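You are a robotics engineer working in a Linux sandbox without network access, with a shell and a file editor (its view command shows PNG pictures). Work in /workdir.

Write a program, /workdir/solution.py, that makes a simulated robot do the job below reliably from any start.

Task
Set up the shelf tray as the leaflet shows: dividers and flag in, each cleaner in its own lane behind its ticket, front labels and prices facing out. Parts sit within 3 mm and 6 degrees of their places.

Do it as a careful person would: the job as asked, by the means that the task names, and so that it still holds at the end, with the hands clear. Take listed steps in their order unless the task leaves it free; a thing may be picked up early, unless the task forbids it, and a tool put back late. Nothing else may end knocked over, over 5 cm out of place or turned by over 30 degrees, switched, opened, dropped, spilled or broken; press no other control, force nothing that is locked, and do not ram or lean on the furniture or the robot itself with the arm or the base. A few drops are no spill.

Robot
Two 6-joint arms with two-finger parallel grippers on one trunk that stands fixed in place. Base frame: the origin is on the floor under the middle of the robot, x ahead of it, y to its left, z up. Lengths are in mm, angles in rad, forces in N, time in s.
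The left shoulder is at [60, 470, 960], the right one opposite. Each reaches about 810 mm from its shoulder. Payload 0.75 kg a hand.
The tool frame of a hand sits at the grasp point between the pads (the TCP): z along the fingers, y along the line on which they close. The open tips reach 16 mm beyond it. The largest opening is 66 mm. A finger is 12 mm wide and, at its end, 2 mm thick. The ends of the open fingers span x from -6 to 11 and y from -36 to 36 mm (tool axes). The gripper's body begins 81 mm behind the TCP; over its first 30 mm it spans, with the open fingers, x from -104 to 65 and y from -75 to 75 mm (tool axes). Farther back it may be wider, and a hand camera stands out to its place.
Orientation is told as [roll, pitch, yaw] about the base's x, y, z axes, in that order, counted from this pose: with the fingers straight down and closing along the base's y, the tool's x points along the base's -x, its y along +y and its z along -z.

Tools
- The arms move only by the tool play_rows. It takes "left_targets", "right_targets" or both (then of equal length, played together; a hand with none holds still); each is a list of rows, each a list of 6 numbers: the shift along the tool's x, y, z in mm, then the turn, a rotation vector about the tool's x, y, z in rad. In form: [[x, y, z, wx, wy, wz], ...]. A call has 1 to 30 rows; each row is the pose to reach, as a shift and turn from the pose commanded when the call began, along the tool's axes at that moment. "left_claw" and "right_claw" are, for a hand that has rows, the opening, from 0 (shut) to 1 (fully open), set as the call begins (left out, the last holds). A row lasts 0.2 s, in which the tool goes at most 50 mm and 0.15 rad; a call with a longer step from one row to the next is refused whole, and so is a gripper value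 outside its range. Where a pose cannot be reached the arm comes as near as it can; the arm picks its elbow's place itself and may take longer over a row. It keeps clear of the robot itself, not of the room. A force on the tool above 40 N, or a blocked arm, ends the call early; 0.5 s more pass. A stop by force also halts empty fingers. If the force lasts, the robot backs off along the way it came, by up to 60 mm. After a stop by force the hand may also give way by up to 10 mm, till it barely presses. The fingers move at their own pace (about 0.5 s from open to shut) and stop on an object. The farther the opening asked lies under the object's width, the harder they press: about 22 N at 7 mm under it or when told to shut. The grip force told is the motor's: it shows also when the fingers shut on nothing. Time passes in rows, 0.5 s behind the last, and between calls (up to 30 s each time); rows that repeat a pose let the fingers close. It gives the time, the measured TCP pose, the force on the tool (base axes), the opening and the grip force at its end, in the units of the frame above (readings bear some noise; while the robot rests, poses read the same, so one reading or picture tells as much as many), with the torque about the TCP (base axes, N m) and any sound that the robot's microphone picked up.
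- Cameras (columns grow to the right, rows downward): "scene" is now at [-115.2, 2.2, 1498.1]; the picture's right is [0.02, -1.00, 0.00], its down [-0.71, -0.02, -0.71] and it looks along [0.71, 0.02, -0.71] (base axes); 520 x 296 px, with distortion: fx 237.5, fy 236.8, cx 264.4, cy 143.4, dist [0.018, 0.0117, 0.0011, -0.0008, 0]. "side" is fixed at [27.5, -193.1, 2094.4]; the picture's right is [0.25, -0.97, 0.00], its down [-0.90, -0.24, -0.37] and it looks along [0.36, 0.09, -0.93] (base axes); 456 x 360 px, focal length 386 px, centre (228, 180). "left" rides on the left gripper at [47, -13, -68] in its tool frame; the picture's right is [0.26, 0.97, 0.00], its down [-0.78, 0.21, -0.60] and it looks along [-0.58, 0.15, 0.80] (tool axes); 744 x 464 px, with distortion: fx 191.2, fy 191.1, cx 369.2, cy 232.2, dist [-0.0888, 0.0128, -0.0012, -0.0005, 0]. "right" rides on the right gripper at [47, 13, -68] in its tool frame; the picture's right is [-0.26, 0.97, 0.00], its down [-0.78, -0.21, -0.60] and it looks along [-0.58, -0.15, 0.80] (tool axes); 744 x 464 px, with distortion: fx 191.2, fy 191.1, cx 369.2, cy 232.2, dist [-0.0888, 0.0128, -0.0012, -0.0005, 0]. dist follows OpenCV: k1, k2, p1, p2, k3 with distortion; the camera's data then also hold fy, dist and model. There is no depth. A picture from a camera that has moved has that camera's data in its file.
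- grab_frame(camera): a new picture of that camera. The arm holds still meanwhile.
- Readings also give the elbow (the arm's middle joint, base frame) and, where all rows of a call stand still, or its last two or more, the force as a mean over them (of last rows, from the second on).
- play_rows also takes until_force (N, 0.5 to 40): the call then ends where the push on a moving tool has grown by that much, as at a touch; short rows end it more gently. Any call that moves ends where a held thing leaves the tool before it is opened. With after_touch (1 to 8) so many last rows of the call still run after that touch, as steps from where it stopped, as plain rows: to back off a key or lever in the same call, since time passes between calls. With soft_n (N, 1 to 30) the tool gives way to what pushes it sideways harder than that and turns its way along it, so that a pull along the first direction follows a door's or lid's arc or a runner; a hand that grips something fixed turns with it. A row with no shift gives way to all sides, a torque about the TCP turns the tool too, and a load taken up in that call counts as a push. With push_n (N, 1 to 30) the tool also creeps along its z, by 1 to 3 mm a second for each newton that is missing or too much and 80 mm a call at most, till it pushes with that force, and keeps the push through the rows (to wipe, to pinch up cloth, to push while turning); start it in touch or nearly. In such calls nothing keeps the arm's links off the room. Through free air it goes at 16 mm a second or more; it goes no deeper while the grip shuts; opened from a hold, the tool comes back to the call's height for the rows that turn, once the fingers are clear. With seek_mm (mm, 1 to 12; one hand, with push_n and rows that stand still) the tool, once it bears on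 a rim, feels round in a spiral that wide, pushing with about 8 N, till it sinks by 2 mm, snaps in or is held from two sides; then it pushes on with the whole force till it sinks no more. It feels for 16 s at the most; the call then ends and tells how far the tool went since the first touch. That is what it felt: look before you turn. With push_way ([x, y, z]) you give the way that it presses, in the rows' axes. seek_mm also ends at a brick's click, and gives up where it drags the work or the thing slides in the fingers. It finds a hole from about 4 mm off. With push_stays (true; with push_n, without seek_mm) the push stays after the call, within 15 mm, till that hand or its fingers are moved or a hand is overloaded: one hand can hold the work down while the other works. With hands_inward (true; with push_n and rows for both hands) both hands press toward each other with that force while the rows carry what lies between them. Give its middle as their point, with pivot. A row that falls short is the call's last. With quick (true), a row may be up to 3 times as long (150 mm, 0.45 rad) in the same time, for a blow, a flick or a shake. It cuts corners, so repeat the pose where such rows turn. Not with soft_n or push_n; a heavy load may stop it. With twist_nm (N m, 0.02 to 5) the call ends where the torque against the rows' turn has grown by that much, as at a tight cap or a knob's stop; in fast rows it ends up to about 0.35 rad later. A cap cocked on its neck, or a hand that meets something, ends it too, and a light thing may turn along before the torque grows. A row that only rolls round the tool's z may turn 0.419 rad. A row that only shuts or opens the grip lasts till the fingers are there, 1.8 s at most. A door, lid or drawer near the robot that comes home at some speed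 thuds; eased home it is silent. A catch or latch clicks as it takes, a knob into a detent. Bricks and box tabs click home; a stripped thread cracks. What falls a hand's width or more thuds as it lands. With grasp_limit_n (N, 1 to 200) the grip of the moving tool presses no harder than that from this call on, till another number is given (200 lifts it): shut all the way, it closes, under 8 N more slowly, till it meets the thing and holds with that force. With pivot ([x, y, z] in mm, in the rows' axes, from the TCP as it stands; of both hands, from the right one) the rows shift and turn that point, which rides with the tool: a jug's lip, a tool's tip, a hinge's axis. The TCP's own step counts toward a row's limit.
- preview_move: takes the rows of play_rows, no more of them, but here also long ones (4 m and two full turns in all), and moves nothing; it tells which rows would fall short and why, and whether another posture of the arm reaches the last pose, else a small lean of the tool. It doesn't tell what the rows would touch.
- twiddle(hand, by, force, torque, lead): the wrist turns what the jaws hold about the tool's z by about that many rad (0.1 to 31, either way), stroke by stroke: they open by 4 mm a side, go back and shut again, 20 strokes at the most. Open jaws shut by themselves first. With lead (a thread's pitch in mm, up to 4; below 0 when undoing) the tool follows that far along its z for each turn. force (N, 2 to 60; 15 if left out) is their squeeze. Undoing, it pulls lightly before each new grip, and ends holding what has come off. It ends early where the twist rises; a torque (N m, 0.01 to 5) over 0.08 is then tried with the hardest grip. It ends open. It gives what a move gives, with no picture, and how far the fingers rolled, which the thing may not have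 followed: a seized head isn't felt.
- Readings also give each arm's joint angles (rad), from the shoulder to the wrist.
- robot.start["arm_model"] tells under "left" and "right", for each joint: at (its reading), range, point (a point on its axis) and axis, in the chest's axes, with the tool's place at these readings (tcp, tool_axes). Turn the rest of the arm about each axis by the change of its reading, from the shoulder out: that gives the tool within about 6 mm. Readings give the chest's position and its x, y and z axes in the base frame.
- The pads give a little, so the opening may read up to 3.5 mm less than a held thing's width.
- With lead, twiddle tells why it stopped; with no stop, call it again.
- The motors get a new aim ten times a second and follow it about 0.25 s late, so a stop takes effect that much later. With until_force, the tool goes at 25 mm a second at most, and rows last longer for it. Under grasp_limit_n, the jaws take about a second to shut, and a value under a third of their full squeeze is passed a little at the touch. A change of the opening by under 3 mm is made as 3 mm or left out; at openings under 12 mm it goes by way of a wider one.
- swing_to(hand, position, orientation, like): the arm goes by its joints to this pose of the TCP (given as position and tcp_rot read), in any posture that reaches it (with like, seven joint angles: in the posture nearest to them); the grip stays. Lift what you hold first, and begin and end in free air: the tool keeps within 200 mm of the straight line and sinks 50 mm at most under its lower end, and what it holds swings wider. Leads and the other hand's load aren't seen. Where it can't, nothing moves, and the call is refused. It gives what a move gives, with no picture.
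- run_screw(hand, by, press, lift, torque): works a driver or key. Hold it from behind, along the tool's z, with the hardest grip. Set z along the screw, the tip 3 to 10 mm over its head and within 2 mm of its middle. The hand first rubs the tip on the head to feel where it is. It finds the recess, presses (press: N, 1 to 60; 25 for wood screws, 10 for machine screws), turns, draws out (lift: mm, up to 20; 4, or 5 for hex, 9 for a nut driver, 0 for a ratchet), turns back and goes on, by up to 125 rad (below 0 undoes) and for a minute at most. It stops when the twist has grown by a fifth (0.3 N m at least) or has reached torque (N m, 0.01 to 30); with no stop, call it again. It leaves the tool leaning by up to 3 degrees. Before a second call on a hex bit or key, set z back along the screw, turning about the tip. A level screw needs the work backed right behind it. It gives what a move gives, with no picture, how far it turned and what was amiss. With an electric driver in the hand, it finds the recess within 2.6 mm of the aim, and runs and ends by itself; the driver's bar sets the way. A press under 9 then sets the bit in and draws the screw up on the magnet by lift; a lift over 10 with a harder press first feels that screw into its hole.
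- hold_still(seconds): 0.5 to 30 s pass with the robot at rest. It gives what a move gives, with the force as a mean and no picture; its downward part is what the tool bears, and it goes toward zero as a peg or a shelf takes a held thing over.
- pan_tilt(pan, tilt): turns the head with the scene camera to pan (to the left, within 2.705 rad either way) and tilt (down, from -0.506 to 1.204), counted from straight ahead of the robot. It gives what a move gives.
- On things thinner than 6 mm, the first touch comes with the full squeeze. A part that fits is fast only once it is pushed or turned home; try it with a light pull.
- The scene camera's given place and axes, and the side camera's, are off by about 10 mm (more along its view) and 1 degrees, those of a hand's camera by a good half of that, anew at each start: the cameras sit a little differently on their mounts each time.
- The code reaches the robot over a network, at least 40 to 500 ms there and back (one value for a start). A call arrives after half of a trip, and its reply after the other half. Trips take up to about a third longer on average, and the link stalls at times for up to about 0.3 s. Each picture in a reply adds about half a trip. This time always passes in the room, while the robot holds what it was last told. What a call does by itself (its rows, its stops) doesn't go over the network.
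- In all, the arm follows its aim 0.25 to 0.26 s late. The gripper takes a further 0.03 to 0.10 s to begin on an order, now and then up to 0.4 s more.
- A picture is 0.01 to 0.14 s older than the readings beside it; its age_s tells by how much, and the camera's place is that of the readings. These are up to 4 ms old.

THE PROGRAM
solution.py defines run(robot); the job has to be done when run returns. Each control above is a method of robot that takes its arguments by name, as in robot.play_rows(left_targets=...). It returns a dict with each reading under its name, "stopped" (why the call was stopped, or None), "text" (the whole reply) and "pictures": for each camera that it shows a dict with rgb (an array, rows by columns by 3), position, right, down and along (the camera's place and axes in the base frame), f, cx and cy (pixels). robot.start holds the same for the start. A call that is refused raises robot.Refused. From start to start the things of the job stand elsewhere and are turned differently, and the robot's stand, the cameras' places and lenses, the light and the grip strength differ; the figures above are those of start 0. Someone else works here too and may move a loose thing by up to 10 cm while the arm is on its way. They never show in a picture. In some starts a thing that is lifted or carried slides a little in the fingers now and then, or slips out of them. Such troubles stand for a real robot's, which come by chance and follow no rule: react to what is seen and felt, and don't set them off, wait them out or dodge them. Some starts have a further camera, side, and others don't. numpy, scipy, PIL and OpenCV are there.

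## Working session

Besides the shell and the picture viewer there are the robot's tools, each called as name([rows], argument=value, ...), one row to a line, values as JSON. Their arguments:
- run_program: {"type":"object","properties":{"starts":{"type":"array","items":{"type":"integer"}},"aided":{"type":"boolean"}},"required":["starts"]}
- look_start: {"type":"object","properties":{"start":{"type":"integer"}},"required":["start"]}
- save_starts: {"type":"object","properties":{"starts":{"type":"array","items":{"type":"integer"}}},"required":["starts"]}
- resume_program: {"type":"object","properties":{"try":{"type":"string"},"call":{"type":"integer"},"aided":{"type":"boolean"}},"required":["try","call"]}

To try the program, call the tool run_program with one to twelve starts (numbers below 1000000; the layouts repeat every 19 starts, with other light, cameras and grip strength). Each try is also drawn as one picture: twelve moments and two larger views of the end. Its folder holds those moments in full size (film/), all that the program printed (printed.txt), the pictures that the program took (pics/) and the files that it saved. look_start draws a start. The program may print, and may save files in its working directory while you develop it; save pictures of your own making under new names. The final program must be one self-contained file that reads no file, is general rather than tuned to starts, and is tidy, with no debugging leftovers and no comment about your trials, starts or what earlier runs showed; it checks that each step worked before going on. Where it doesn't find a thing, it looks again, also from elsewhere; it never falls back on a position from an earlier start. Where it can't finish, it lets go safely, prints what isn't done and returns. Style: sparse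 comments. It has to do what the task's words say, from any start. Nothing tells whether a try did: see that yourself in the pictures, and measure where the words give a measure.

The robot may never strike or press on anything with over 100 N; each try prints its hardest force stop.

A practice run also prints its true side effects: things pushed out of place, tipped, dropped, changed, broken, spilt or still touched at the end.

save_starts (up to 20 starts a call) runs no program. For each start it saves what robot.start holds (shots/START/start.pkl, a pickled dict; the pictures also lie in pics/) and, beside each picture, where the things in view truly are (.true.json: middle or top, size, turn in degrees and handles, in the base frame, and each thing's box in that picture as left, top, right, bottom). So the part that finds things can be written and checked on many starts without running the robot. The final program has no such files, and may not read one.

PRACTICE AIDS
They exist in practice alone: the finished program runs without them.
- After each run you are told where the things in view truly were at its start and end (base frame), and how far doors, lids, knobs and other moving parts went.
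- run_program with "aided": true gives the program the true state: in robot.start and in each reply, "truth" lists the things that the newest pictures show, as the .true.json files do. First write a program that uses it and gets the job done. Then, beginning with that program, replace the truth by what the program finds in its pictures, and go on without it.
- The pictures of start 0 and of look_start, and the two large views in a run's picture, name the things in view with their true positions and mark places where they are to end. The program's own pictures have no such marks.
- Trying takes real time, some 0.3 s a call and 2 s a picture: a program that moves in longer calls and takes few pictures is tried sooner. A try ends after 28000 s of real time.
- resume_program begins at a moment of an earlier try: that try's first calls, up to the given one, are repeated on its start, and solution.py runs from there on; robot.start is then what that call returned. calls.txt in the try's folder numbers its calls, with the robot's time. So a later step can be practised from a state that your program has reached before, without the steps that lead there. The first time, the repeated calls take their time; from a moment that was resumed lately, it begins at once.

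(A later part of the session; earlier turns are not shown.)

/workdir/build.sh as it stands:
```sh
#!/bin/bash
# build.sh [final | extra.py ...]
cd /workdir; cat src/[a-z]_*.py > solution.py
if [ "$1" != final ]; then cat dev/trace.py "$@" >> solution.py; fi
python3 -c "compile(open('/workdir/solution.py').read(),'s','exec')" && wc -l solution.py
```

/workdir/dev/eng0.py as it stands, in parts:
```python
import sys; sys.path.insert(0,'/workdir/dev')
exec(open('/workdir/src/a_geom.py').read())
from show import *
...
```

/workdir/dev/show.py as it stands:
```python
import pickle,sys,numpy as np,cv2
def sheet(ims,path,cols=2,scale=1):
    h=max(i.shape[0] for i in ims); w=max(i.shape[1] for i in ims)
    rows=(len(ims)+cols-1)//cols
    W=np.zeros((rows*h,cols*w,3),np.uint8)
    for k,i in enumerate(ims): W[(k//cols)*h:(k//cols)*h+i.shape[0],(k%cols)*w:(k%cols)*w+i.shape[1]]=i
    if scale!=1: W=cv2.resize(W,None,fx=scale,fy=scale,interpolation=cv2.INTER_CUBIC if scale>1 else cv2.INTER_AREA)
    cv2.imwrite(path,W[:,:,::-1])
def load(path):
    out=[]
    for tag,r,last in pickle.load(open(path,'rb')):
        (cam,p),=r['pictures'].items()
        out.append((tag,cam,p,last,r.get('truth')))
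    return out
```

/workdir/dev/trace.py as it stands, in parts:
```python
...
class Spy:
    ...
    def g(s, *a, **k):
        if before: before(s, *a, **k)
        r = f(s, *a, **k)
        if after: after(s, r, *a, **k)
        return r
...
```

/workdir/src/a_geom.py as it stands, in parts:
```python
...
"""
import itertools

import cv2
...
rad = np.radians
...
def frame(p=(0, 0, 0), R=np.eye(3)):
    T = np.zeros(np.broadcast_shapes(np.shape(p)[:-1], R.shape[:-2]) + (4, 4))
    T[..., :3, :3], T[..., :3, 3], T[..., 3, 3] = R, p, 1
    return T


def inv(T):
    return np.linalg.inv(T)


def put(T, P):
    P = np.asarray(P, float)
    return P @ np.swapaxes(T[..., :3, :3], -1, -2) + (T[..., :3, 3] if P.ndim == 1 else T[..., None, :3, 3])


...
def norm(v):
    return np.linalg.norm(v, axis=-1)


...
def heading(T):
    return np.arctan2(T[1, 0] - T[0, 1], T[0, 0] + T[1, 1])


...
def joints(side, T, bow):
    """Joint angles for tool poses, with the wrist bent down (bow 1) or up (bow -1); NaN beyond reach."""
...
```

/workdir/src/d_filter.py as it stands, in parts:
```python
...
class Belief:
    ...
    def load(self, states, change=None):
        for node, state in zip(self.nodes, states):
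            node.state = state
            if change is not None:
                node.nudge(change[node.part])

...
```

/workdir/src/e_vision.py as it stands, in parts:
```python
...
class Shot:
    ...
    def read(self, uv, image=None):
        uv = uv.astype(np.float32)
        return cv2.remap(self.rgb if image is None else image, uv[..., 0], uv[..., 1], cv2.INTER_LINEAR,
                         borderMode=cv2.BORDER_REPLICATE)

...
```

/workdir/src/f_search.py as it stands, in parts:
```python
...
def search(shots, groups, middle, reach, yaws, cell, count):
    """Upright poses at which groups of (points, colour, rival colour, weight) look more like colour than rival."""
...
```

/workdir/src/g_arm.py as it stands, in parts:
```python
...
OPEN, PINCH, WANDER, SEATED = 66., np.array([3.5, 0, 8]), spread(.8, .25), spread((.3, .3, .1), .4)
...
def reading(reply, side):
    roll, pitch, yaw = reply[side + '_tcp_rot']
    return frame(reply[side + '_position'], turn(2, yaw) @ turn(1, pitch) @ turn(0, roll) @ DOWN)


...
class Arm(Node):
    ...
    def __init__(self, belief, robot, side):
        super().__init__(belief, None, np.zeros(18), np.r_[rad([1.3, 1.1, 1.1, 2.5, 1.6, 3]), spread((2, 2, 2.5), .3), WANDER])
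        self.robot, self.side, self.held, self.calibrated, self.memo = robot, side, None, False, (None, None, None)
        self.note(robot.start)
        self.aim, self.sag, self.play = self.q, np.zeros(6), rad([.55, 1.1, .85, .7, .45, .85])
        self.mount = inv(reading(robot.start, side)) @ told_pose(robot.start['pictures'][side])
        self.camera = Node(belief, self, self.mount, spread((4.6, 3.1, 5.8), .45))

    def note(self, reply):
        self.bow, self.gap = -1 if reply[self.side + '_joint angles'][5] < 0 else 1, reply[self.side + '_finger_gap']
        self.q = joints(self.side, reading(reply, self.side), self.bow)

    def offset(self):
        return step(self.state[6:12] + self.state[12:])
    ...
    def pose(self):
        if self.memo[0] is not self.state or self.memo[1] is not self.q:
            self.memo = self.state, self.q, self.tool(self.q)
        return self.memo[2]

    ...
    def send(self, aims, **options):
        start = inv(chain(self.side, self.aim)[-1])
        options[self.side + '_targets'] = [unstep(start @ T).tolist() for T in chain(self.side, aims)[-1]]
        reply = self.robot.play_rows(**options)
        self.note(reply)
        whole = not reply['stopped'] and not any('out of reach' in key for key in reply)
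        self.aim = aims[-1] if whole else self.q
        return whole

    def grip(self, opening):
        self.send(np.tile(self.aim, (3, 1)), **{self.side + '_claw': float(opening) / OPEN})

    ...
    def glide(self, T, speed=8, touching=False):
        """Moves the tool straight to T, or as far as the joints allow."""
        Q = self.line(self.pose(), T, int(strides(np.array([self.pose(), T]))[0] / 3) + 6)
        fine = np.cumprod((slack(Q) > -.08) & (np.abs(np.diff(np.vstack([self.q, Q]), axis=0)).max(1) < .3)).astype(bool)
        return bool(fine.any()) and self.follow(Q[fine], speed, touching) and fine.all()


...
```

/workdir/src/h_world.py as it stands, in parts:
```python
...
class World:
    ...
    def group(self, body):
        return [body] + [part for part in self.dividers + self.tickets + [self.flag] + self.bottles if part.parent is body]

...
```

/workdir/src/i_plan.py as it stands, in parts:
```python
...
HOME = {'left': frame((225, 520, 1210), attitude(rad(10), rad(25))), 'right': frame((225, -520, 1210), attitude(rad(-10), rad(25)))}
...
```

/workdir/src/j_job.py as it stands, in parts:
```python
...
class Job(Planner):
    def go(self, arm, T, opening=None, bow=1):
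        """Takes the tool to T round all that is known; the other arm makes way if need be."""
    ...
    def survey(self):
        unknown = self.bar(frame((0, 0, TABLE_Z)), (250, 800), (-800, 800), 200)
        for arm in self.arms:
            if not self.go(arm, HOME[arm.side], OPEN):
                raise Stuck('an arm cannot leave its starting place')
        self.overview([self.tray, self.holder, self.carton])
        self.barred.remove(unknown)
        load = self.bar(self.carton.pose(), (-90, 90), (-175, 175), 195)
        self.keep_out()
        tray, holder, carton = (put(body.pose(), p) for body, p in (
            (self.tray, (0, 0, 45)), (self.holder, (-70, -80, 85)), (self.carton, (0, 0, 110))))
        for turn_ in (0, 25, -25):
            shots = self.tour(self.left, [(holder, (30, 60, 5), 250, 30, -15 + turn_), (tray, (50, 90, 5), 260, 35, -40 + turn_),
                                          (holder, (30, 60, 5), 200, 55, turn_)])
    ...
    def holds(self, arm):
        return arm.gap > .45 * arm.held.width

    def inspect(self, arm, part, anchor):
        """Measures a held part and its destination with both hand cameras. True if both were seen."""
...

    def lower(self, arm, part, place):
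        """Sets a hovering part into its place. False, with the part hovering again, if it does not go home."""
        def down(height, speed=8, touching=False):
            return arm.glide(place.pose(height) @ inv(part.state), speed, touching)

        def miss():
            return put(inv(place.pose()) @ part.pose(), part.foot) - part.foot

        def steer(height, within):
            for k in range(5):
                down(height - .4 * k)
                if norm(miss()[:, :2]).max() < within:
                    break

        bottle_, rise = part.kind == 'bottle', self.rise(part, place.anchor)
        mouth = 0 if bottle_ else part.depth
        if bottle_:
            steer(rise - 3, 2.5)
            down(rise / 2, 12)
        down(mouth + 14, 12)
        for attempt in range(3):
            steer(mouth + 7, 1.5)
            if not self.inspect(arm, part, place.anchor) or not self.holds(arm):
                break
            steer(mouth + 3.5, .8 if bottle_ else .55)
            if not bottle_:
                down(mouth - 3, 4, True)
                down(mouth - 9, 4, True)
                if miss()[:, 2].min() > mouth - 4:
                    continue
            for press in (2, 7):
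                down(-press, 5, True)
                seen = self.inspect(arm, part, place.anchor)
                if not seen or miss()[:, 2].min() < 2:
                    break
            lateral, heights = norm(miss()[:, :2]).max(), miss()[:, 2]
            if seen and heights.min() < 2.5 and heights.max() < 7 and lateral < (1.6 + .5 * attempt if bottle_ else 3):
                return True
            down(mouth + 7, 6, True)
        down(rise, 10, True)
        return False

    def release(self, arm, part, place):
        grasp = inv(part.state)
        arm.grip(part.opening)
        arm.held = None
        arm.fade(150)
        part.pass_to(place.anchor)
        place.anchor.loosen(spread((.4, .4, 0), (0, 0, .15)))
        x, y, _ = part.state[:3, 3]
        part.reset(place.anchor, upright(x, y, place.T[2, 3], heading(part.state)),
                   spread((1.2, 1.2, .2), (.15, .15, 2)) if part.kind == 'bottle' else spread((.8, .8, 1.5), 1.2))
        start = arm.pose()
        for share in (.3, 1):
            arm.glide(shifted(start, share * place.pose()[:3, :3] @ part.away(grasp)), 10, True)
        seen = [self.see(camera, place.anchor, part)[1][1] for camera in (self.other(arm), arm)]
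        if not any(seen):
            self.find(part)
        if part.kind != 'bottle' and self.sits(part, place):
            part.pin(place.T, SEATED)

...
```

```bash
cd /workdir && awk '/^\[6[6-9] |^\[7[0-9] |^\[8[0-9] |^\[9[0-5] /' runs/009_start7/trace.txt | cut -c1-200; cat dev/lab.py | head -60
```

```text
[66 p21 131s]   go right [ 345. -118.  997.] az-3 t25u ok [ 0.5  0.4  0.8  0.2 -0.4 -0. ] bow 1
[67 p22 131s]     fit R21 tray q=0.83  [ 0.   0.3 -0.2  0.  -0.1 -0. ]
[67 p22 131s]     fit R21 divider q=0.83  [ 0.2  0.1 -0.6  0.2 -0.4 -0.1]
[68 p23 131s]     fit L22 tray q=0.82  [ 0.8  1.2  1.2  0.  -0.2  0.2]
[68 p23 131s]     fit L22 divider q=0.93  [-1.1 -0.1  2.3 -0.3  0.7 -0.2]
[68 p23 131s]    inspect True vs place [-0.7 -0.  52.3 -0.2 -0.  -0.3] sd [0.7 0.5 0.7 0.2 0.4 0.2] gap 2.9 true-bel [ 4.4 -0.4 -2.4  0.4] | tray true-bel [ 2.7  0.8 -0.1  0. ]
[69 p23 134s]      glide r  [ 345.6 -116.8  985.9] miss [-0.4 -0.4  2.1] [-0.2  0.   0. ] F [0.8 0.6 1.7] 
[70 p23 136s]      glide r  [ 345.6 -116.8  978.9] miss [-0.2 -0.2  0.6] [-0.2  0.1  0.3] F [0.3 0.  2.2] 
[71 p24 136s]     fit R23 tray q=0.83  [ 0.1  0.   0.1  0.   0.  -0. ]
[71 p24 136s]     fit R23 divider q=0.82  [ 0.1 -0.  -0.7  0.  -0.3  0.1]
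[72 p25 136s]     fit L24 tray q=0.81  [-0.1  0.1  0.1 -0.   0.   0. ]
[72 p25 136s]     fit L24 divider q=0.87  [ 0.2 -0.1  0.5 -0.1  0.  -0. ]
[72 p25 136s]    inspect True vs place [-0.1  0.2 35.3  0.3 -0.2 -0.1] sd [0.7 0.4 0.6 0.2 0.4 0.2] gap 2.9 true-bel [ 4.  -0.5 -2.4  0.1] | tray true-bel [ 2.7  0.7 -0.1  0. ]
[73 p25 138s]      glide r  [ 345.5 -116.7  975.7] miss [ 1.  -0.5 -0.6] [ 0.2  0.  -0.8] F [-0.1  1.6  3. ] 
[74 p25 140s]      glide r  [ 345.5 -116.7  975.3] miss [ 0.4  0.1 -0. ] [ 0.  -0.1 -0.1] F [ 3.9  9.3 -0.3] 
[75 p25 141s]      glide r  [ 345.5 -116.7  974.9] miss [-0.3 -0.7 -0.7] [-0.2 -0.1  0.1] F [ 4.6  8.8 -0.8] 
[76 p25 143s]      glide r  [ 345.5 -116.7  974.5] miss [-0.3  0.6  0.6] [ 0.   0.3 -0.1] F [-2.8 -5.9 -1.7] 
[77 p25 144s]      glide r  [ 345.5 -116.7  974.1] miss [0.9 0.1 1.1] [ 0.1 -0.1  0.1] F [ 4.5  7.4 -0.9] 
[78 p25 147s]      glide r  [ 345.5 -116.7  969.2] miss [0.3 1.  1.6] [-0.2 -0.6 -0. ] F [0.1 0.1 5.9] T
[79 p25 149s]      glide r  [ 345.5 -116.7  963.2] miss [-0.8  1.5  3.3] [-0.4 -0.2  0.3] F [-1.5 -1.2  6.1] T
[80 p25 151s]      glide r  [ 345.5 -116.7  942.2] miss [-0.4  2.6 15.4] [-1.4 -1.7 -0.4] F [-5.9 -3.  24.7] T
[81 p26 151s]     fit R25 tray q=0.85  [ 0.5 -0.  -0.   0.  -0.  -0. ]
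[81 p26 151s]     fit R25 divider q=0.31 FAIL [0. 0. 0. 0. 0. 0.]
[82 p27 151s]     fit L26 tray q=0.81  [ 0.  0.  0. -0.  0.  0.]
[82 p27 151s]     fit L26 divider q=0.31 FAIL [ 0.  0.  0. -0.  0. -0.]
[82 p27 151s]    inspect False vs place [ 0.5  4.  14.1  1.1 -1.6  0.9] sd [2.3 0.6 1.6 0.5 2.  0.5] gap 3.2 true-bel [  5.9  -0.8 -14.2  -0.9] | tray true-bel [ 2.6  0.7 -0.1  0. ]
[83 p27 155s]      glide r  [ 345.6 -116.7  979.2] miss [-0.2 -0.1  0.3] [-0.2 -0.2  0.1] F [ 0.5  1.4 -4.5] T
[84 p27 157s]      glide r  [ 345.6 -116.7  979.2] miss [ 0.1 -0.6 -1.3] [0.2 0.2 0.2] F [-3.5 -5.3 -1.1] 
[85 p28 157s]     fit R27 tray q=0.83  [-0.1 -0.   0.  -0.  -0.   0. ]
[85 p28 157s]     fit R27 divider q=0.8  [ 4.5 -0.1  0.2  0.  -5.4 -1. ]
[86 p29 157s]     fit L28 tray q=0.83  [-0.1  0.   0.1 -0.   0.   0. ]
[86 p29 157s]     fit L28 divider q=0.85  [ 3.1 -0.1  0.8 -0.1 -4.3  0.7]
[86 p29 157s]    inspect True vs place [ 7.4 -0.9 35.3 -0.2 -9.4 -0.5] sd [0.6 0.4 0.7 0.3 0.6 0.2] gap 2.9 true-bel [  4.6   0.4 -13.4   0.5] | tray true-bel [ 2.6  0.7 -0.1  0. ]
[87 p29 160s]      glide r  [ 347.4 -116.8  975. ] miss [-0.7  0.7  0.4] [-0.2 -0.1 -0.1] F [-3.5 -6.3 -2.4] 
[88 p29 162s]      glide r  [ 347.4 -116.8  974.6] miss [ 0.8 -0.3  0.6] [ 0.1 -0.1  0.1] F [-1.5 -1.9  0.5] 
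[89 p29 163s]      glide r  [ 347.4 -116.8  974.2] miss [-1.   0.1 -3. ] [ 0.  -0.  -0.1] F [4.7 7.8 0.3] 
[90 p29 165s]      glide r  [ 347.4 -116.8  973.8] miss [-0.2  0.2  0.3] [ 0.   0.  -0.2] F [ 0.4  0.4 -4.1] 
[91 p29 167s]      glide r  [ 347.4 -116.8  968.5] miss [ 2.  -0.1  2.7] [-0.1 -0.4  0.2] F [0.1 1.2 2.5] T
[92 p29 169s]      glide r  [ 347.4 -116.8  962.5] miss [0.9 1.2 5.3] [-0.4 -0.6  0.4] F [-0.2 -0.5  7.4] T
[93 p29 172s]      glide r  [ 347.4 -116.8  941.5] miss [ 1.8  2.4 16.2] [-1.5 -1.4  0.5] F [-4.6 -2.1 22.4] T
[94 p30 172s]     fit R29 tray q=0.75  [ 0.1 -0.1 -0.  -0.  -0.  -0. ]
[94 p30 172s]     fit R29 divider q=0.31 FAIL [ 0.  0.  0.  0. -0. -0.]
[95 p31 172s]     fit L30 tray q=0.81  [-0.  0.  0. -0.  0. -0.]
[95 p31 172s]     fit L30 divider q=0.29 FAIL [ 0. -0.  0. -0. -0. -0.]
[95 p31 172s]    inspect False vs place [ 2.8  4.  14.6  1.6 -1.3 -0.1] sd [2.3 0.6 1.7 0.5 2.1 0.5] gap 3.2 true-bel [  5.5  -0.4 -14.7  -0.8] | tray true-bel [ 2.6  0.7 -0.1  0. ]
import sys,os,pickle,json,glob,time
sys.path.insert(0,'/workdir/dev')
for _f in sorted(glob.glob('/workdir/src/[a-z]_*.py')): exec(compile(open(_f).read(),_f,'exec'))
from show import sheet,load
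np.set_printoptions(precision=2,suppress=True,linewidth=180)
def canvas(shot,S=2): return cv2.resize((255*np.clip(shot.rgb/230.,0,1)**.8).astype(np.uint8),None,fx=S,fy=S,interpolation=cv2.INTER_CUBIC)
def dots(im,uv,col,S=2,r=14):
    for p in uv: cv2.circle(im,(int((p[0]+.5)*S*16-8),int((p[1]+.5)*S*16-8)),r,col,-1,cv2.LINE_AA,4)
    return im
def overlay(shot,bodies,S=2,im=None,pitch=3):
    im=canvas(shot,S) if im is None else im
    o=Outline(shot,bodies,pitch,5000)
    if len(o.P):
        r,t=o.match(shot,.7); g=(np.abs(r)<1)&(t>.3); dots(im,o.uv[g],(0,255,0),S); dots(im,o.uv[~g],(255,0,0),S)
    return im
def tool_of(r,side):
    a=r[side+'_tcp_rot']; return frame(r[side+'_position'],turn(2,a[2])@turn(1,a[1])@turn(0,a[0])@DOWN)
def true_pose(t): return upright(*t['centre'][:2],t['foot_top_z'][0],rad(t['yaw']+90))
def rays(sh,pitch=4.):
    u,v=np.meshgrid(np.arange(0,sh.size[0],pitch),np.arange(0,sh.size[1],pitch)); uv=np.c_[u.ravel(),v.ravel()].astype(float)
    xy=cv2.undistortPointsIter(uv[:,None],np.array([[sh.f[0],0,sh.centre[0]],[0,sh.f[1],sh.centre[1]],[0,0,1]]),sh.dist,None,None,(3,50,1e-6))[:,0]
    return uv,put(sh.camera.pose(),np.c_[xy,np.ones(len(xy))]*100)
exec(open('/workdir/dev/ba.py').read())
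```

```bash
cd /workdir && python3 - <<'E'
import re
p='src/g_arm.py'; s=open(p).read()
s=s.replace("""        self.aim, self.sag, self.play = self.q, np.zeros(6), rad([.55, 1.1, .85, .7, .45, .85])
""","""        self.aim, self.sag, self.play = self.q, rad([0, -.75, -.4, 0, -.1, 0]), rad([.15, 1.2, .7, .2, .35, .2])
""")
s=s.replace("""        self.q = joints(self.side, reading(reply, self.side), self.bow)

""","""        self.q, self.reply = joints(self.side, reading(reply, self.side), self.bow), reply

    def rest(self):
        \"\"\"Commands the pose that is read now, so that later rows start from a known one.\"\"\"
        self.aim = self.q
        position, orientation, like = ([float(x) for x in self.reply[self.side + key]]
                                       for key in ('_position', '_tcp_rot', '_joint angles'))
        with contextlib.suppress(self.robot.Refused):
            self.note(self.robot.swing_to(hand=self.side, position=position, orientation=orientation, like=like))

""",1)
s=s.replace("""        self.aim = aims[-1] if whole else self.q
        return whole
""","""        self.aim = aims[-1]
        if not whole:
            self.rest()
        return whole
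""")
open(p,'w').write(s)
p='src/a_geom.py'; s=open(p).read()
s=s.replace("import itertools\n","import contextlib\nimport itertools\n",1)
open(p,'w').write(s)
p='src/j_job.py'; s=open(p).read()
s=s.replace("""        for arm in self.arms:
            if not self.go(arm, HOME[arm.side], OPEN):
""","""        for arm in self.arms:
            arm.rest()
            if not self.go(arm, HOME[arm.side], OPEN):
""")
old=s[s.index("    def lower(self"):s.index("    def release(")]
new='''    def lower(self, arm, part, place):
        """Sets a hovering part into its place. False, with the part hovering again, if it does not go home."""
        def down(height, speed=8, touching=False, aside=0.):
            return arm.glide(place.pose(height) @ frame((aside, 0, 0)) @ inv(part.state), speed, touching)

        def miss():
            return put(inv(place.pose()) @ part.pose(), part.foot) - part.foot

        def steer(height, within):
            for k in range(4):
                down(height - .4 * k, aside=short)
                if (np.abs(miss()[:, :2] - (short, 0)) < within).all():
                    break

        bottle_, rise = part.kind == 'bottle', self.rise(part, place.anchor)
        mouth, short = 0 if bottle_ else part.depth, -3.5 * (part.kind == 'divider') * np.cos(heading(place.T))
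        if bottle_:
            steer(rise - 3, 2.5)
            down(rise / 2, 12)
        for attempt in range(3):
            steer(mouth + 9, 2)
            if not self.inspect(arm, part, place.anchor) or not self.holds(arm):
                break
            steer(mouth + 4.5, (2, .8) if short else .9)
            if not bottle_:
                down(mouth - 3, 4, True, short)
                down(mouth - 8, 4, True, short)
                if miss()[:, 2].min() > mouth - 3:
                    continue
            if short:
                down(mouth - 9, 4, True, -.5 * short)
                down(8, 4, True, -.3 * short)
            for press in (2, 7):
                down(-press, 5, True)
                seen = self.inspect(arm, part, place.anchor)
                if not seen or miss()[:, 2].min() < 2:
                    break
            lateral, heights = norm(miss()[:, :2]).max(), miss()[:, 2]
            if seen and heights.min() < 2.5 and heights.max() < 7 and lateral < (1.6 + .5 * attempt if bottle_ else 3):
                return True
            down(mouth + 7, 6, True)
        down(rise, 10, True)
        return False

'''
s=s.replace(old,new)
open(p,'w').write(s)
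E
./build.sh
```

```text
1759 solution.py
```

run_program(starts=[0,5,7,12], aided=true)

```text
start 0: the program ran to its end; ended at 1627 s after 817 calls; force stops 0; side effects: none; picture: runs/011_start0/film.png
truly, at the start (base frame, mm): shelf tray middle [494.0, -1.0, 904.0], turned -87.0 degrees; lane divider middle [490.0, 298.0, 916.0], turned -90.0 degrees; lane divider middle [490.0, 258.0, 916.0], turned -90.0 degrees; lane divider middle [490.0, 218.0, 916.0], turned -90.0 degrees; teal price ticket middle [481.0, 355.0, 909.0], turned -90.0 degrees; yellow price ticket middle [436.0, 426.0, 909.0], turned -90.0 degrees; purple price ticket middle [436.0, 355.0, 909.0], turned -90.0 degrees; green price ticket middle [481.0, 426.0, 909.0], turned -90.0 degrees; offer flag middle [541.0, 416.0, 1001.0], turned -90.0 degrees; small bathroom cleaner bottle middle [450.0, -276.0, 969.0], turned -76.0 degrees; small floor cleaner jug middle [464.0, -369.0, 973.0], turned -87.0 degrees; small bleach bottle middle [476.0, -459.0, 956.0], turned -12.0 degrees; small toilet cleaner bottle middle [488.0, -534.0, 959.0], turned -106.0 degrees; small toilet cleaner bottle middle [536.0, -268.0, 959.0], turned 90.0 degrees; small bleach bottle middle [548.0, -352.0, 956.0], turned -122.0 degrees; small bathroom cleaner bottle middle [558.0, -422.0, 969.0], turned -2.0 degrees
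truly, at the end (base frame, mm): shelf tray middle [494.0, -1.0, 904.0], turned -87.0 degrees; lane divider middle [490.0, 78.0, 921.0], turned -87.0 degrees; lane divider middle [493.0, 6.0, 921.0], turned -87.0 degrees; lane divider middle [498.0, -96.0, 921.0], turned -87.0 degrees; teal price ticket middle [407.0, 116.0, 913.0], turned -87.0 degrees; yellow price ticket middle [412.0, 38.0, 913.0], turned -87.0 degrees; purple price ticket middle [416.0, -49.0, 913.0], turned -87.0 degrees; green price ticket middle [420.0, -134.0, 913.0], turned -87.0 degrees; offer flag middle [576.0, 3.0, 1005.0], turned -88.0 degrees; small bathroom cleaner bottle middle [510.0, 42.0, 978.0], turned -87.0 degrees; small floor cleaner jug middle [521.0, -44.0, 981.0], turned -87.0 degrees; small bleach bottle middle [530.0, -128.0, 964.0], turned -86.0 degrees; small toilet cleaner bottle middle [506.0, 117.0, 967.0], turned -88.0 degrees; small toilet cleaner bottle middle [453.0, 116.0, 967.0], turned -87.0 degrees; small bleach bottle middle [470.0, -131.0, 964.0], turned -86.0 degrees; small bathroom cleaner bottle middle [455.0, 40.0, 978.0], turned -86.0 degrees
The tray is set up.

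start 5: the program ran to its end; ended at 1523 s after 862 calls; force stops 0; side effects: none; picture: runs/011_start5/film.png
truly, at the start (base frame, mm): shelf tray middle [435.0, 37.0, 904.0], turned -88.0 degrees; lane divider middle [435.0, 362.0, 916.0], turned -92.0 degrees; lane divider middle [433.0, 322.0, 916.0], turned -92.0 degrees; lane divider middle [432.0, 282.0, 916.0], turned -92.0 degrees; teal price ticket middle [427.0, 419.0, 909.0], turned -92.0 degrees; yellow price ticket middle [384.0, 491.0, 909.0], turned -92.0 degrees; purple price ticket middle [382.0, 420.0, 909.0], turned -92.0 degrees; green price ticket middle [429.0, 490.0, 909.0], turned -92.0 degrees; offer flag middle [489.0, 478.0, 1001.0], turned -92.0 degrees; small bathroom cleaner bottle middle [412.0, -214.0, 969.0], turned -85.0 degrees; small floor cleaner jug middle [410.0, -308.0, 973.0], turned -96.0 degrees; small bleach bottle middle [408.0, -399.0, 956.0], turned -21.0 degrees; small toilet cleaner bottle middle [407.0, -475.0, 959.0], turned -115.0 degrees; small toilet cleaner bottle middle [498.0, -220.0, 959.0], turned 81.0 degrees; small bleach bottle middle [496.0, -305.0, 956.0], turned -131.0 degrees; small bathroom cleaner bottle middle [494.0, -376.0, 969.0], turned -11.0 degrees
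truly, at the end (base frame, mm): shelf tray middle [435.0, 37.0, 904.0], turned -88.0 degrees; lane divider middle [432.0, 116.0, 921.0], turned -88.0 degrees; lane divider middle [435.0, 45.0, 921.0], turned -88.0 degrees; lane divider middle [438.0, -57.0, 921.0], turned -88.0 degrees; teal price ticket middle [350.0, 156.0, 913.0], turned -88.0 degrees; yellow price ticket middle [353.0, 78.0, 913.0], turned -88.0 degrees; purple price ticket middle [356.0, -9.0, 913.0], turned -88.0 degrees; green price ticket middle [359.0, -94.0, 913.0], turned -88.0 degrees; offer flag middle [517.0, 40.0, 1005.0], turned -89.0 degrees; small bathroom cleaner bottle middle [451.0, 82.0, 978.0], turned -87.0 degrees; small floor cleaner jug middle [462.0, -6.0, 981.0], turned -88.0 degrees; small bleach bottle middle [464.0, -89.0, 964.0], turned -89.0 degrees; small toilet cleaner bottle middle [448.0, 159.0, 967.0], turned -88.0 degrees; small toilet cleaner bottle middle [396.0, 160.0, 967.0], turned -88.0 degrees; small bleach bottle middle [406.0, -93.0, 964.0], turned -88.0 degrees; small bathroom cleaner bottle middle [399.0, 79.0, 978.0], turned -87.0 degrees
The tray is set up.

start 7: the program ran to its end; ended at 1448 s after 836 calls; force stops 0; side effects: none; picture: runs/011_start7/film.png
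truly, at the start (base frame, mm): shelf tray middle [353.0, -21.0, 904.0], turned -93.0 degrees; lane divider middle [336.0, 308.0, 916.0], turned -83.0 degrees; lane divider middle [342.0, 268.0, 916.0], turned -83.0 degrees; lane divider middle [347.0, 229.0, 916.0], turned -83.0 degrees; teal price ticket middle [319.0, 363.0, 909.0], turned -83.0 degrees; yellow price ticket middle [265.0, 428.0, 909.0], turned -83.0 degrees; purple price ticket middle [274.0, 357.0, 909.0], turned -83.0 degrees; green price ticket middle [310.0, 434.0, 909.0], turned -83.0 degrees; offer flag middle [371.0, 432.0, 1001.0], turned -83.0 degrees; small bathroom cleaner bottle middle [340.0, -263.0, 969.0], turned -93.0 degrees; small floor cleaner jug middle [325.0, -356.0, 973.0], turned -104.0 degrees; small bleach bottle middle [311.0, -446.0, 956.0], turned -29.0 degrees; small toilet cleaner bottle middle [300.0, -521.0, 959.0], turned -123.0 degrees; small toilet cleaner bottle middle [424.0, -280.0, 959.0], turned 73.0 degrees; small bleach bottle middle [411.0, -364.0, 956.0], turned -139.0 degrees; small bathroom cleaner bottle middle [400.0, -434.0, 969.0], turned -19.0 degrees
truly, at the end (base frame, mm): shelf tray middle [353.0, -21.0, 904.0], turned -93.0 degrees; lane divider middle [357.0, 58.0, 921.0], turned -93.0 degrees; lane divider middle [354.0, -13.0, 921.0], turned -93.0 degrees; lane divider middle [350.0, -115.0, 921.0], turned -93.0 degrees; teal price ticket middle [279.0, 104.0, 913.0], turned -93.0 degrees; yellow price ticket middle [275.0, 25.0, 913.0], turned -93.0 degrees; purple price ticket middle [271.0, -61.0, 913.0], turned -93.0 degrees; green price ticket middle [266.0, -147.0, 913.0], turned -93.0 degrees; offer flag middle [435.0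, -25.0, 1005.0], turned -92.0 degrees; small bathroom cleaner bottle middle [375.0, 22.0, 978.0], turned -93.0 degrees; small floor cleaner jug middle [376.0, -66.0, 981.0], turned -94.0 degrees; small bleach bottle middle [378.0, -151.0, 964.0], turned -93.0 degrees; small toilet cleaner bottle middle [377.0, 98.0, 967.0], turned -94.0 degrees; small toilet cleaner bottle middle [326.0, 108.0, 967.0], turned -87.0 degrees; small bleach bottle middle [317.0, -148.0, 964.0], turned -93.0 degrees; small bathroom cleaner bottle middle [321.0, 24.0, 978.0], turned -92.0 degrees
The tray is set up.

start 12: the program ran to its end; ended at 1611 s after 801 calls; force stops 0; side effects: none; picture: runs/011_start12/film.png
truly, at the start (base frame, mm): shelf tray middle [428.0, 52.0, 904.0], turned -93.0 degrees; lane divider middle [380.0, 351.0, 916.0], turned -87.0 degrees; lane divider middle [382.0, 311.0, 916.0], turned -87.0 degrees; lane divider middle [384.0, 271.0, 916.0], turned -87.0 degrees; teal price ticket middle [367.0, 408.0, 909.0], turned -87.0 degrees; yellow price ticket middle [319.0, 476.0, 909.0], turned -87.0 degrees; purple price ticket middle [322.0, 405.0, 909.0], turned -87.0 degrees; green price ticket middle [364.0, 479.0, 909.0], turned -87.0 degrees; offer flag middle [424.0, 472.0, 1001.0], turned -87.0 degrees; small bathroom cleaner bottle middle [357.0, -220.0, 969.0], turned -79.0 degrees; small floor cleaner jug middle [365.0, -313.0, 973.0], turned -90.0 degrees; small bleach bottle middle [374.0, -404.0, 956.0], turned -15.0 degrees; small toilet cleaner bottle middle [382.0, -479.0, 959.0], turned -109.0 degrees; small toilet cleaner bottle middle [443.0, -216.0, 959.0], turned 87.0 degrees; small bleach bottle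 middle [451.0, -300.0, 956.0], turned -125.0 degrees; small bathroom cleaner bottle middle [457.0, -371.0, 969.0], turned -5.0 degrees
truly, at the end (base frame, mm): shelf tray middle [428.0, 52.0, 904.0], turned -93.0 degrees; lane divider middle [433.0, 131.0, 921.0], turned -93.0 degrees; lane divider middle [429.0, 59.0, 921.0], turned -93.0 degrees; lane divider middle [424.0, -43.0, 921.0], turned -93.0 degrees; teal price ticket middle [355.0, 176.0, 913.0], turned -93.0 degrees; yellow price ticket middle [350.0, 100.0, 913.0], turned -93.0 degrees; purple price ticket middle [346.0, 12.0, 913.0], turned -93.0 degrees; green price ticket middle [342.0, -74.0, 913.0], turned -93.0 degrees; offer flag middle [510.0, 48.0, 1005.0], turned -92.0 degrees; small bathroom cleaner bottle middle [450.0, 95.0, 978.0], turned -92.0 degrees; small floor cleaner jug middle [450.0, 6.0, 981.0], turned -93.0 degrees; small bleach bottle middle [452.0, -78.0, 964.0], turned -40.0 degrees; small toilet cleaner bottle middle [455.0, 171.0, 967.0], turned -92.0 degrees; small toilet cleaner bottle middle [399.0, 174.0, 967.0], turned -93.0 degrees; small bleach bottle middle [390.0, -77.0, 964.0], turned -92.0 degrees; small bathroom cleaner bottle middle [395.0, 96.0, 978.0], turned -93.0 degrees
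The tray is set up.
```

View /workdir/runs/011_start0/film.png

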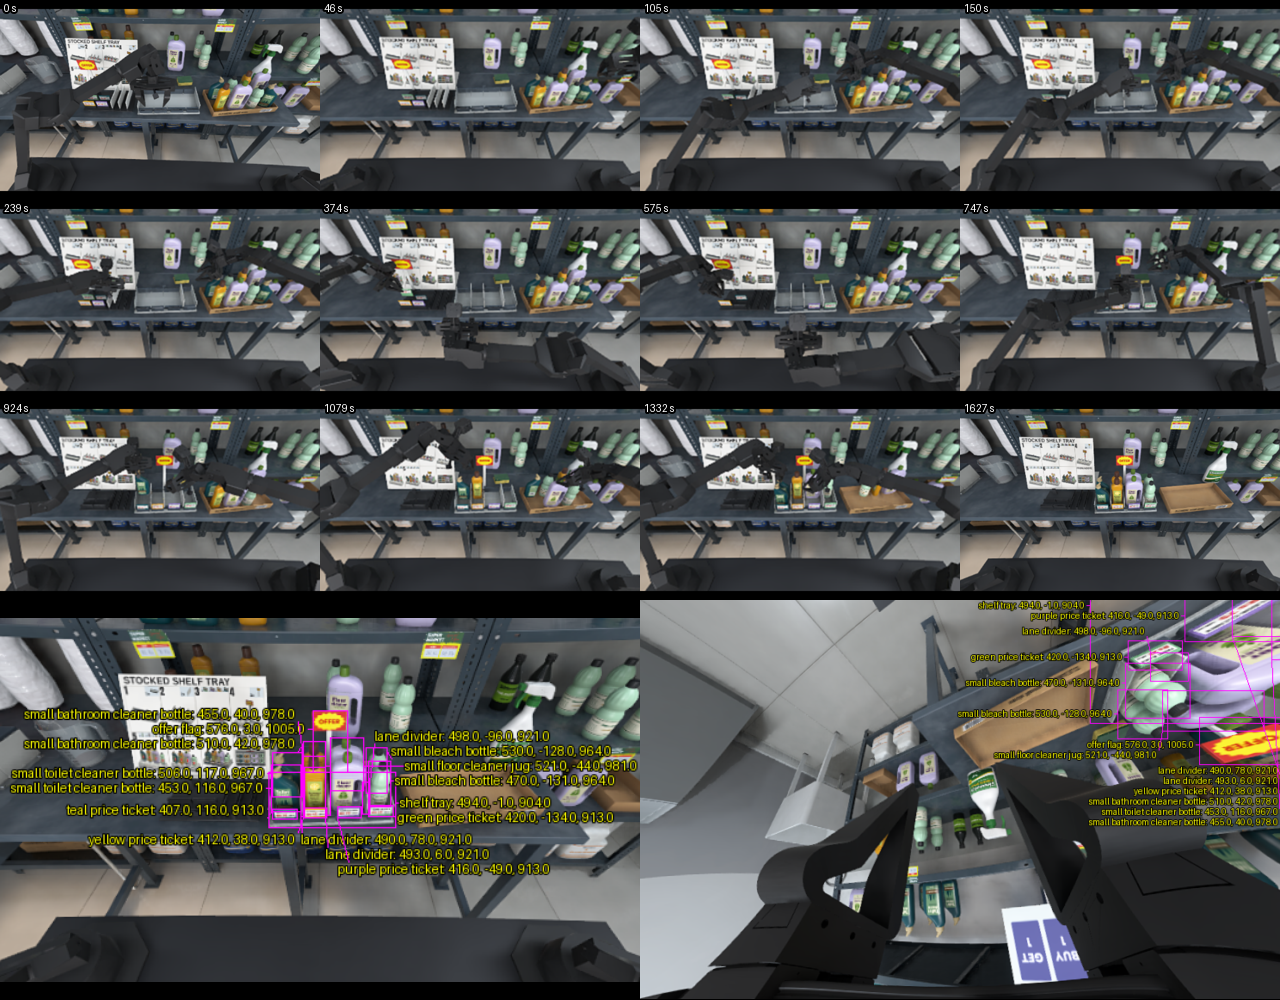

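```bash
cd /workdir; ls runs/011_start0 | head; du -sh runs/011_*; df -h /workdir | tail -1; python3 - <<'E'
import pickle
d=pickle.load(open('runs/011_start0/log.pkl','rb'))
for n,a,r in d['log'][::-1]:
    if r.get('truth'):
        print(n); print(r['truth'][0]); print(r['truth'][-1]); break
E
cat runs/011_start0/printed.txt | head
```

```text
calls.txt
film
film.png
log.pkl
pics
printed.txt
solution.py
trace.txt
468M	runs/011_start0
423M	runs/011_start12
475M	runs/011_start5
467M	runs/011_start7
/dev/vda        252G  4.3G   77G   6% /
play_rows
{'name': 'shelf tray', 'centre': [494.0, -1.0, 904.0], 'size': [335.0, 182.0, 57.0], 'yaw': -87.0, 'tilt': 0, 'foot_top_z': [876.0, 933.0]}
{'name': 'small bathroom cleaner bottle', 'centre': [455.0, 40.0, 978.0], 'size': [55.0, 34.0, 179.0], 'yaw': -86.0, 'tilt': 0, 'foot_top_z': [888.0, 1067.0]}
The tray is set up.
```

```bash
cd /workdir
ls runs/011_start0/film | head -20; cat > dev/score.py <<'E'
import sys,glob,re,pickle,os
import numpy as np
L=(121.3,43.2,-43.7,-129.)
G={'divider':[(0,y,921) for y in (79.2,7.2,-95)],'teal':[(-80.6,L[0],913)],'yellow':[(-80.6,L[1],913)],'purple':[(-80.6,L[2],913)],'green':[(-80.6,L[3],913)],'flag':[(82,0,1005)],
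   'toilet':[(21,L[0],967),(-34,L[0],967)],'bathroom':[(20.5,L[1],978),(-34.5,L[1],978)],'floor':[(24,L[2],981),(-33,L[2],981)],'bleach':[(30.5,L[3],964),(-30,L[3],964)]}
def score(T):
    t=[x for x in T if 'tray' in x['name']][0]; a=np.radians(t['yaw']+90); R=np.array([[np.cos(a),np.sin(a)],[-np.sin(a),np.cos(a)]]); out=[]
    for x in T:
        k=[k for k in G if k in x['name']]
        if not k: continue
        p=np.r_[R@(np.array(x['centre'][:2])-t['centre'][:2]),x['centre'][2]]; g=min(G[k[0]],key=lambda g:np.linalg.norm(p-g)); e=p-g; y=(x['yaw']-t['yaw']+180)%360-180
        bad=np.linalg.norm(e)>2.6 or abs(y)>4 or x.get('tilt',0)>3
        out.append((bad,f"{k[0][:4]}{'B' if g[0]>10 else 'F' if -40<g[0]<0 else ''}({e[0]:.0f},{e[1]:.0f},{e[2]:.0f};{y:.0f})"+'!!'*int(bad)))
    return out
if __name__=='__main__':
  for d in sorted(glob.glob(f'/workdir/runs/{sys.argv[1]}*')):
    s=open(d+'/trace.txt').read(); c=lambda p:len(re.findall(p,s))
    print(os.path.basename(d),s.strip().split('\n')[-1][:34],{k:c(p) for k,p in dict(hops='PLAN',pickF='pick False',lowerF='lower False',inspF='inspect False',find='FIND',nogo='NOGO',noview='NOVIEW',fitF='FAIL',short='SHORT',odd='!!',over='OVERVIEW').items() if c(p)})
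    m=re.search(r'TRUTH (.*)',s)
    T=eval(m.group(1)) if m else next((r['truth'] for n,a,r in pickle.load(open(d+'/log.pkl','rb'))['log'][::-1] if r.get('truth')),None)
    if T: print('   ',' '.join(o for b,o in score(T) if b or len(sys.argv)>2))
E
python3 dev/score.py 011 v
```

```text
00_0s.png
01_46s.png
02_105s.png
03_150s.png
04_239s.png
05_374s.png
06_575s.png
07_747s.png
08_924s.png
09_1079s.png
10_1332s.png
11_1627s.png
011_start0 [817 p237 1627s] END cpu 83 [('lef {'hops': 25, 'inspF': 1, 'find': 4, 'fitF': 17, 'over': 1}
    divi(0,-0,0;0) divi(-1,-0,0;0) divi(-1,-0,0;0) teal(-0,0,0;0) yell(1,0,0;0) purp(0,-0,0;0) gree(-0,0,0;0) flagB(0,-0,0;-1) bathB(-2,-1,0;0) flooB(1,-1,0;0) bleaB(-1,0,0;1) toilB(-3,-4,0;-1)!! toilF(-1,-2,0;0) bleaF(-1,0,0;1) bathF(-2,-0,0;1)
011_start12 [801 p220 1611s] END cpu 80 [('lef {'hops': 23, 'pickF': 1, 'lowerF': 1, 'find': 3, 'fitF': 22, 'over': 1}
    divi(1,-0,0;0) divi(1,-0,0;0) divi(1,-0,0;0) teal(1,-1,0;0) yell(0,1,0;0) purp(1,-1,0;0) gree(1,-1,0;0) flagB(0,0,0;1) bathB(-1,1,0;1) flooB(0,-1,0;0) bleaB(0,0,0;53)!! toilB(-0,-1,0;1) toilF(-1,-1,0;0) bleaF(-1,-2,0;1) bathF(-1,-1,0;0)
011_start5 [862 p245 1523s] END cpu 93 [('lef {'hops': 26, 'find': 1, 'fitF': 15, 'over': 1}
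    divi(-0,-0,0;0) divi(0,1,0;0) divi(-0,1,0;0) teal(-0,1,0;0) yell(0,1,0;0) purp(0,0,0;0) gree(0,1,0;0) flagB(0,0,0;-1) bathB(-3,1,0;1)!! flooB(1,-0,0;0) bleaB(-6,2,0;-1)!! toilB(-4,0,0;0)!! toilF(-1,3,0;0)!! bleaF(-4,0,0;0)!! bathF(-0,0,0;1)
011_start7 [836 p247 1448s] END cpu 86 [('lef {'hops': 24, 'pickF': 3, 'lowerF': 2, 'inspF': 1, 'find': 4, 'fitF': 23, 'over': 1}
    divi(-0,-0,0;0) divi(1,1,0;0) divi(2,1,0;0) teal(0,-0,0;0) yell(0,-1,0;0) purp(1,-1,0;0) gree(0,-1,0;0) flagB(0,0,0;1) bathB(-1,1,0;0) flooB(1,-0,0;-1) bleaB(1,0,0;0) toilB(-3,-1,0;-1)!! toilF(0,6,0;6)!! bleaF(1,0,0;0) bathF(0,0,0;1)
```

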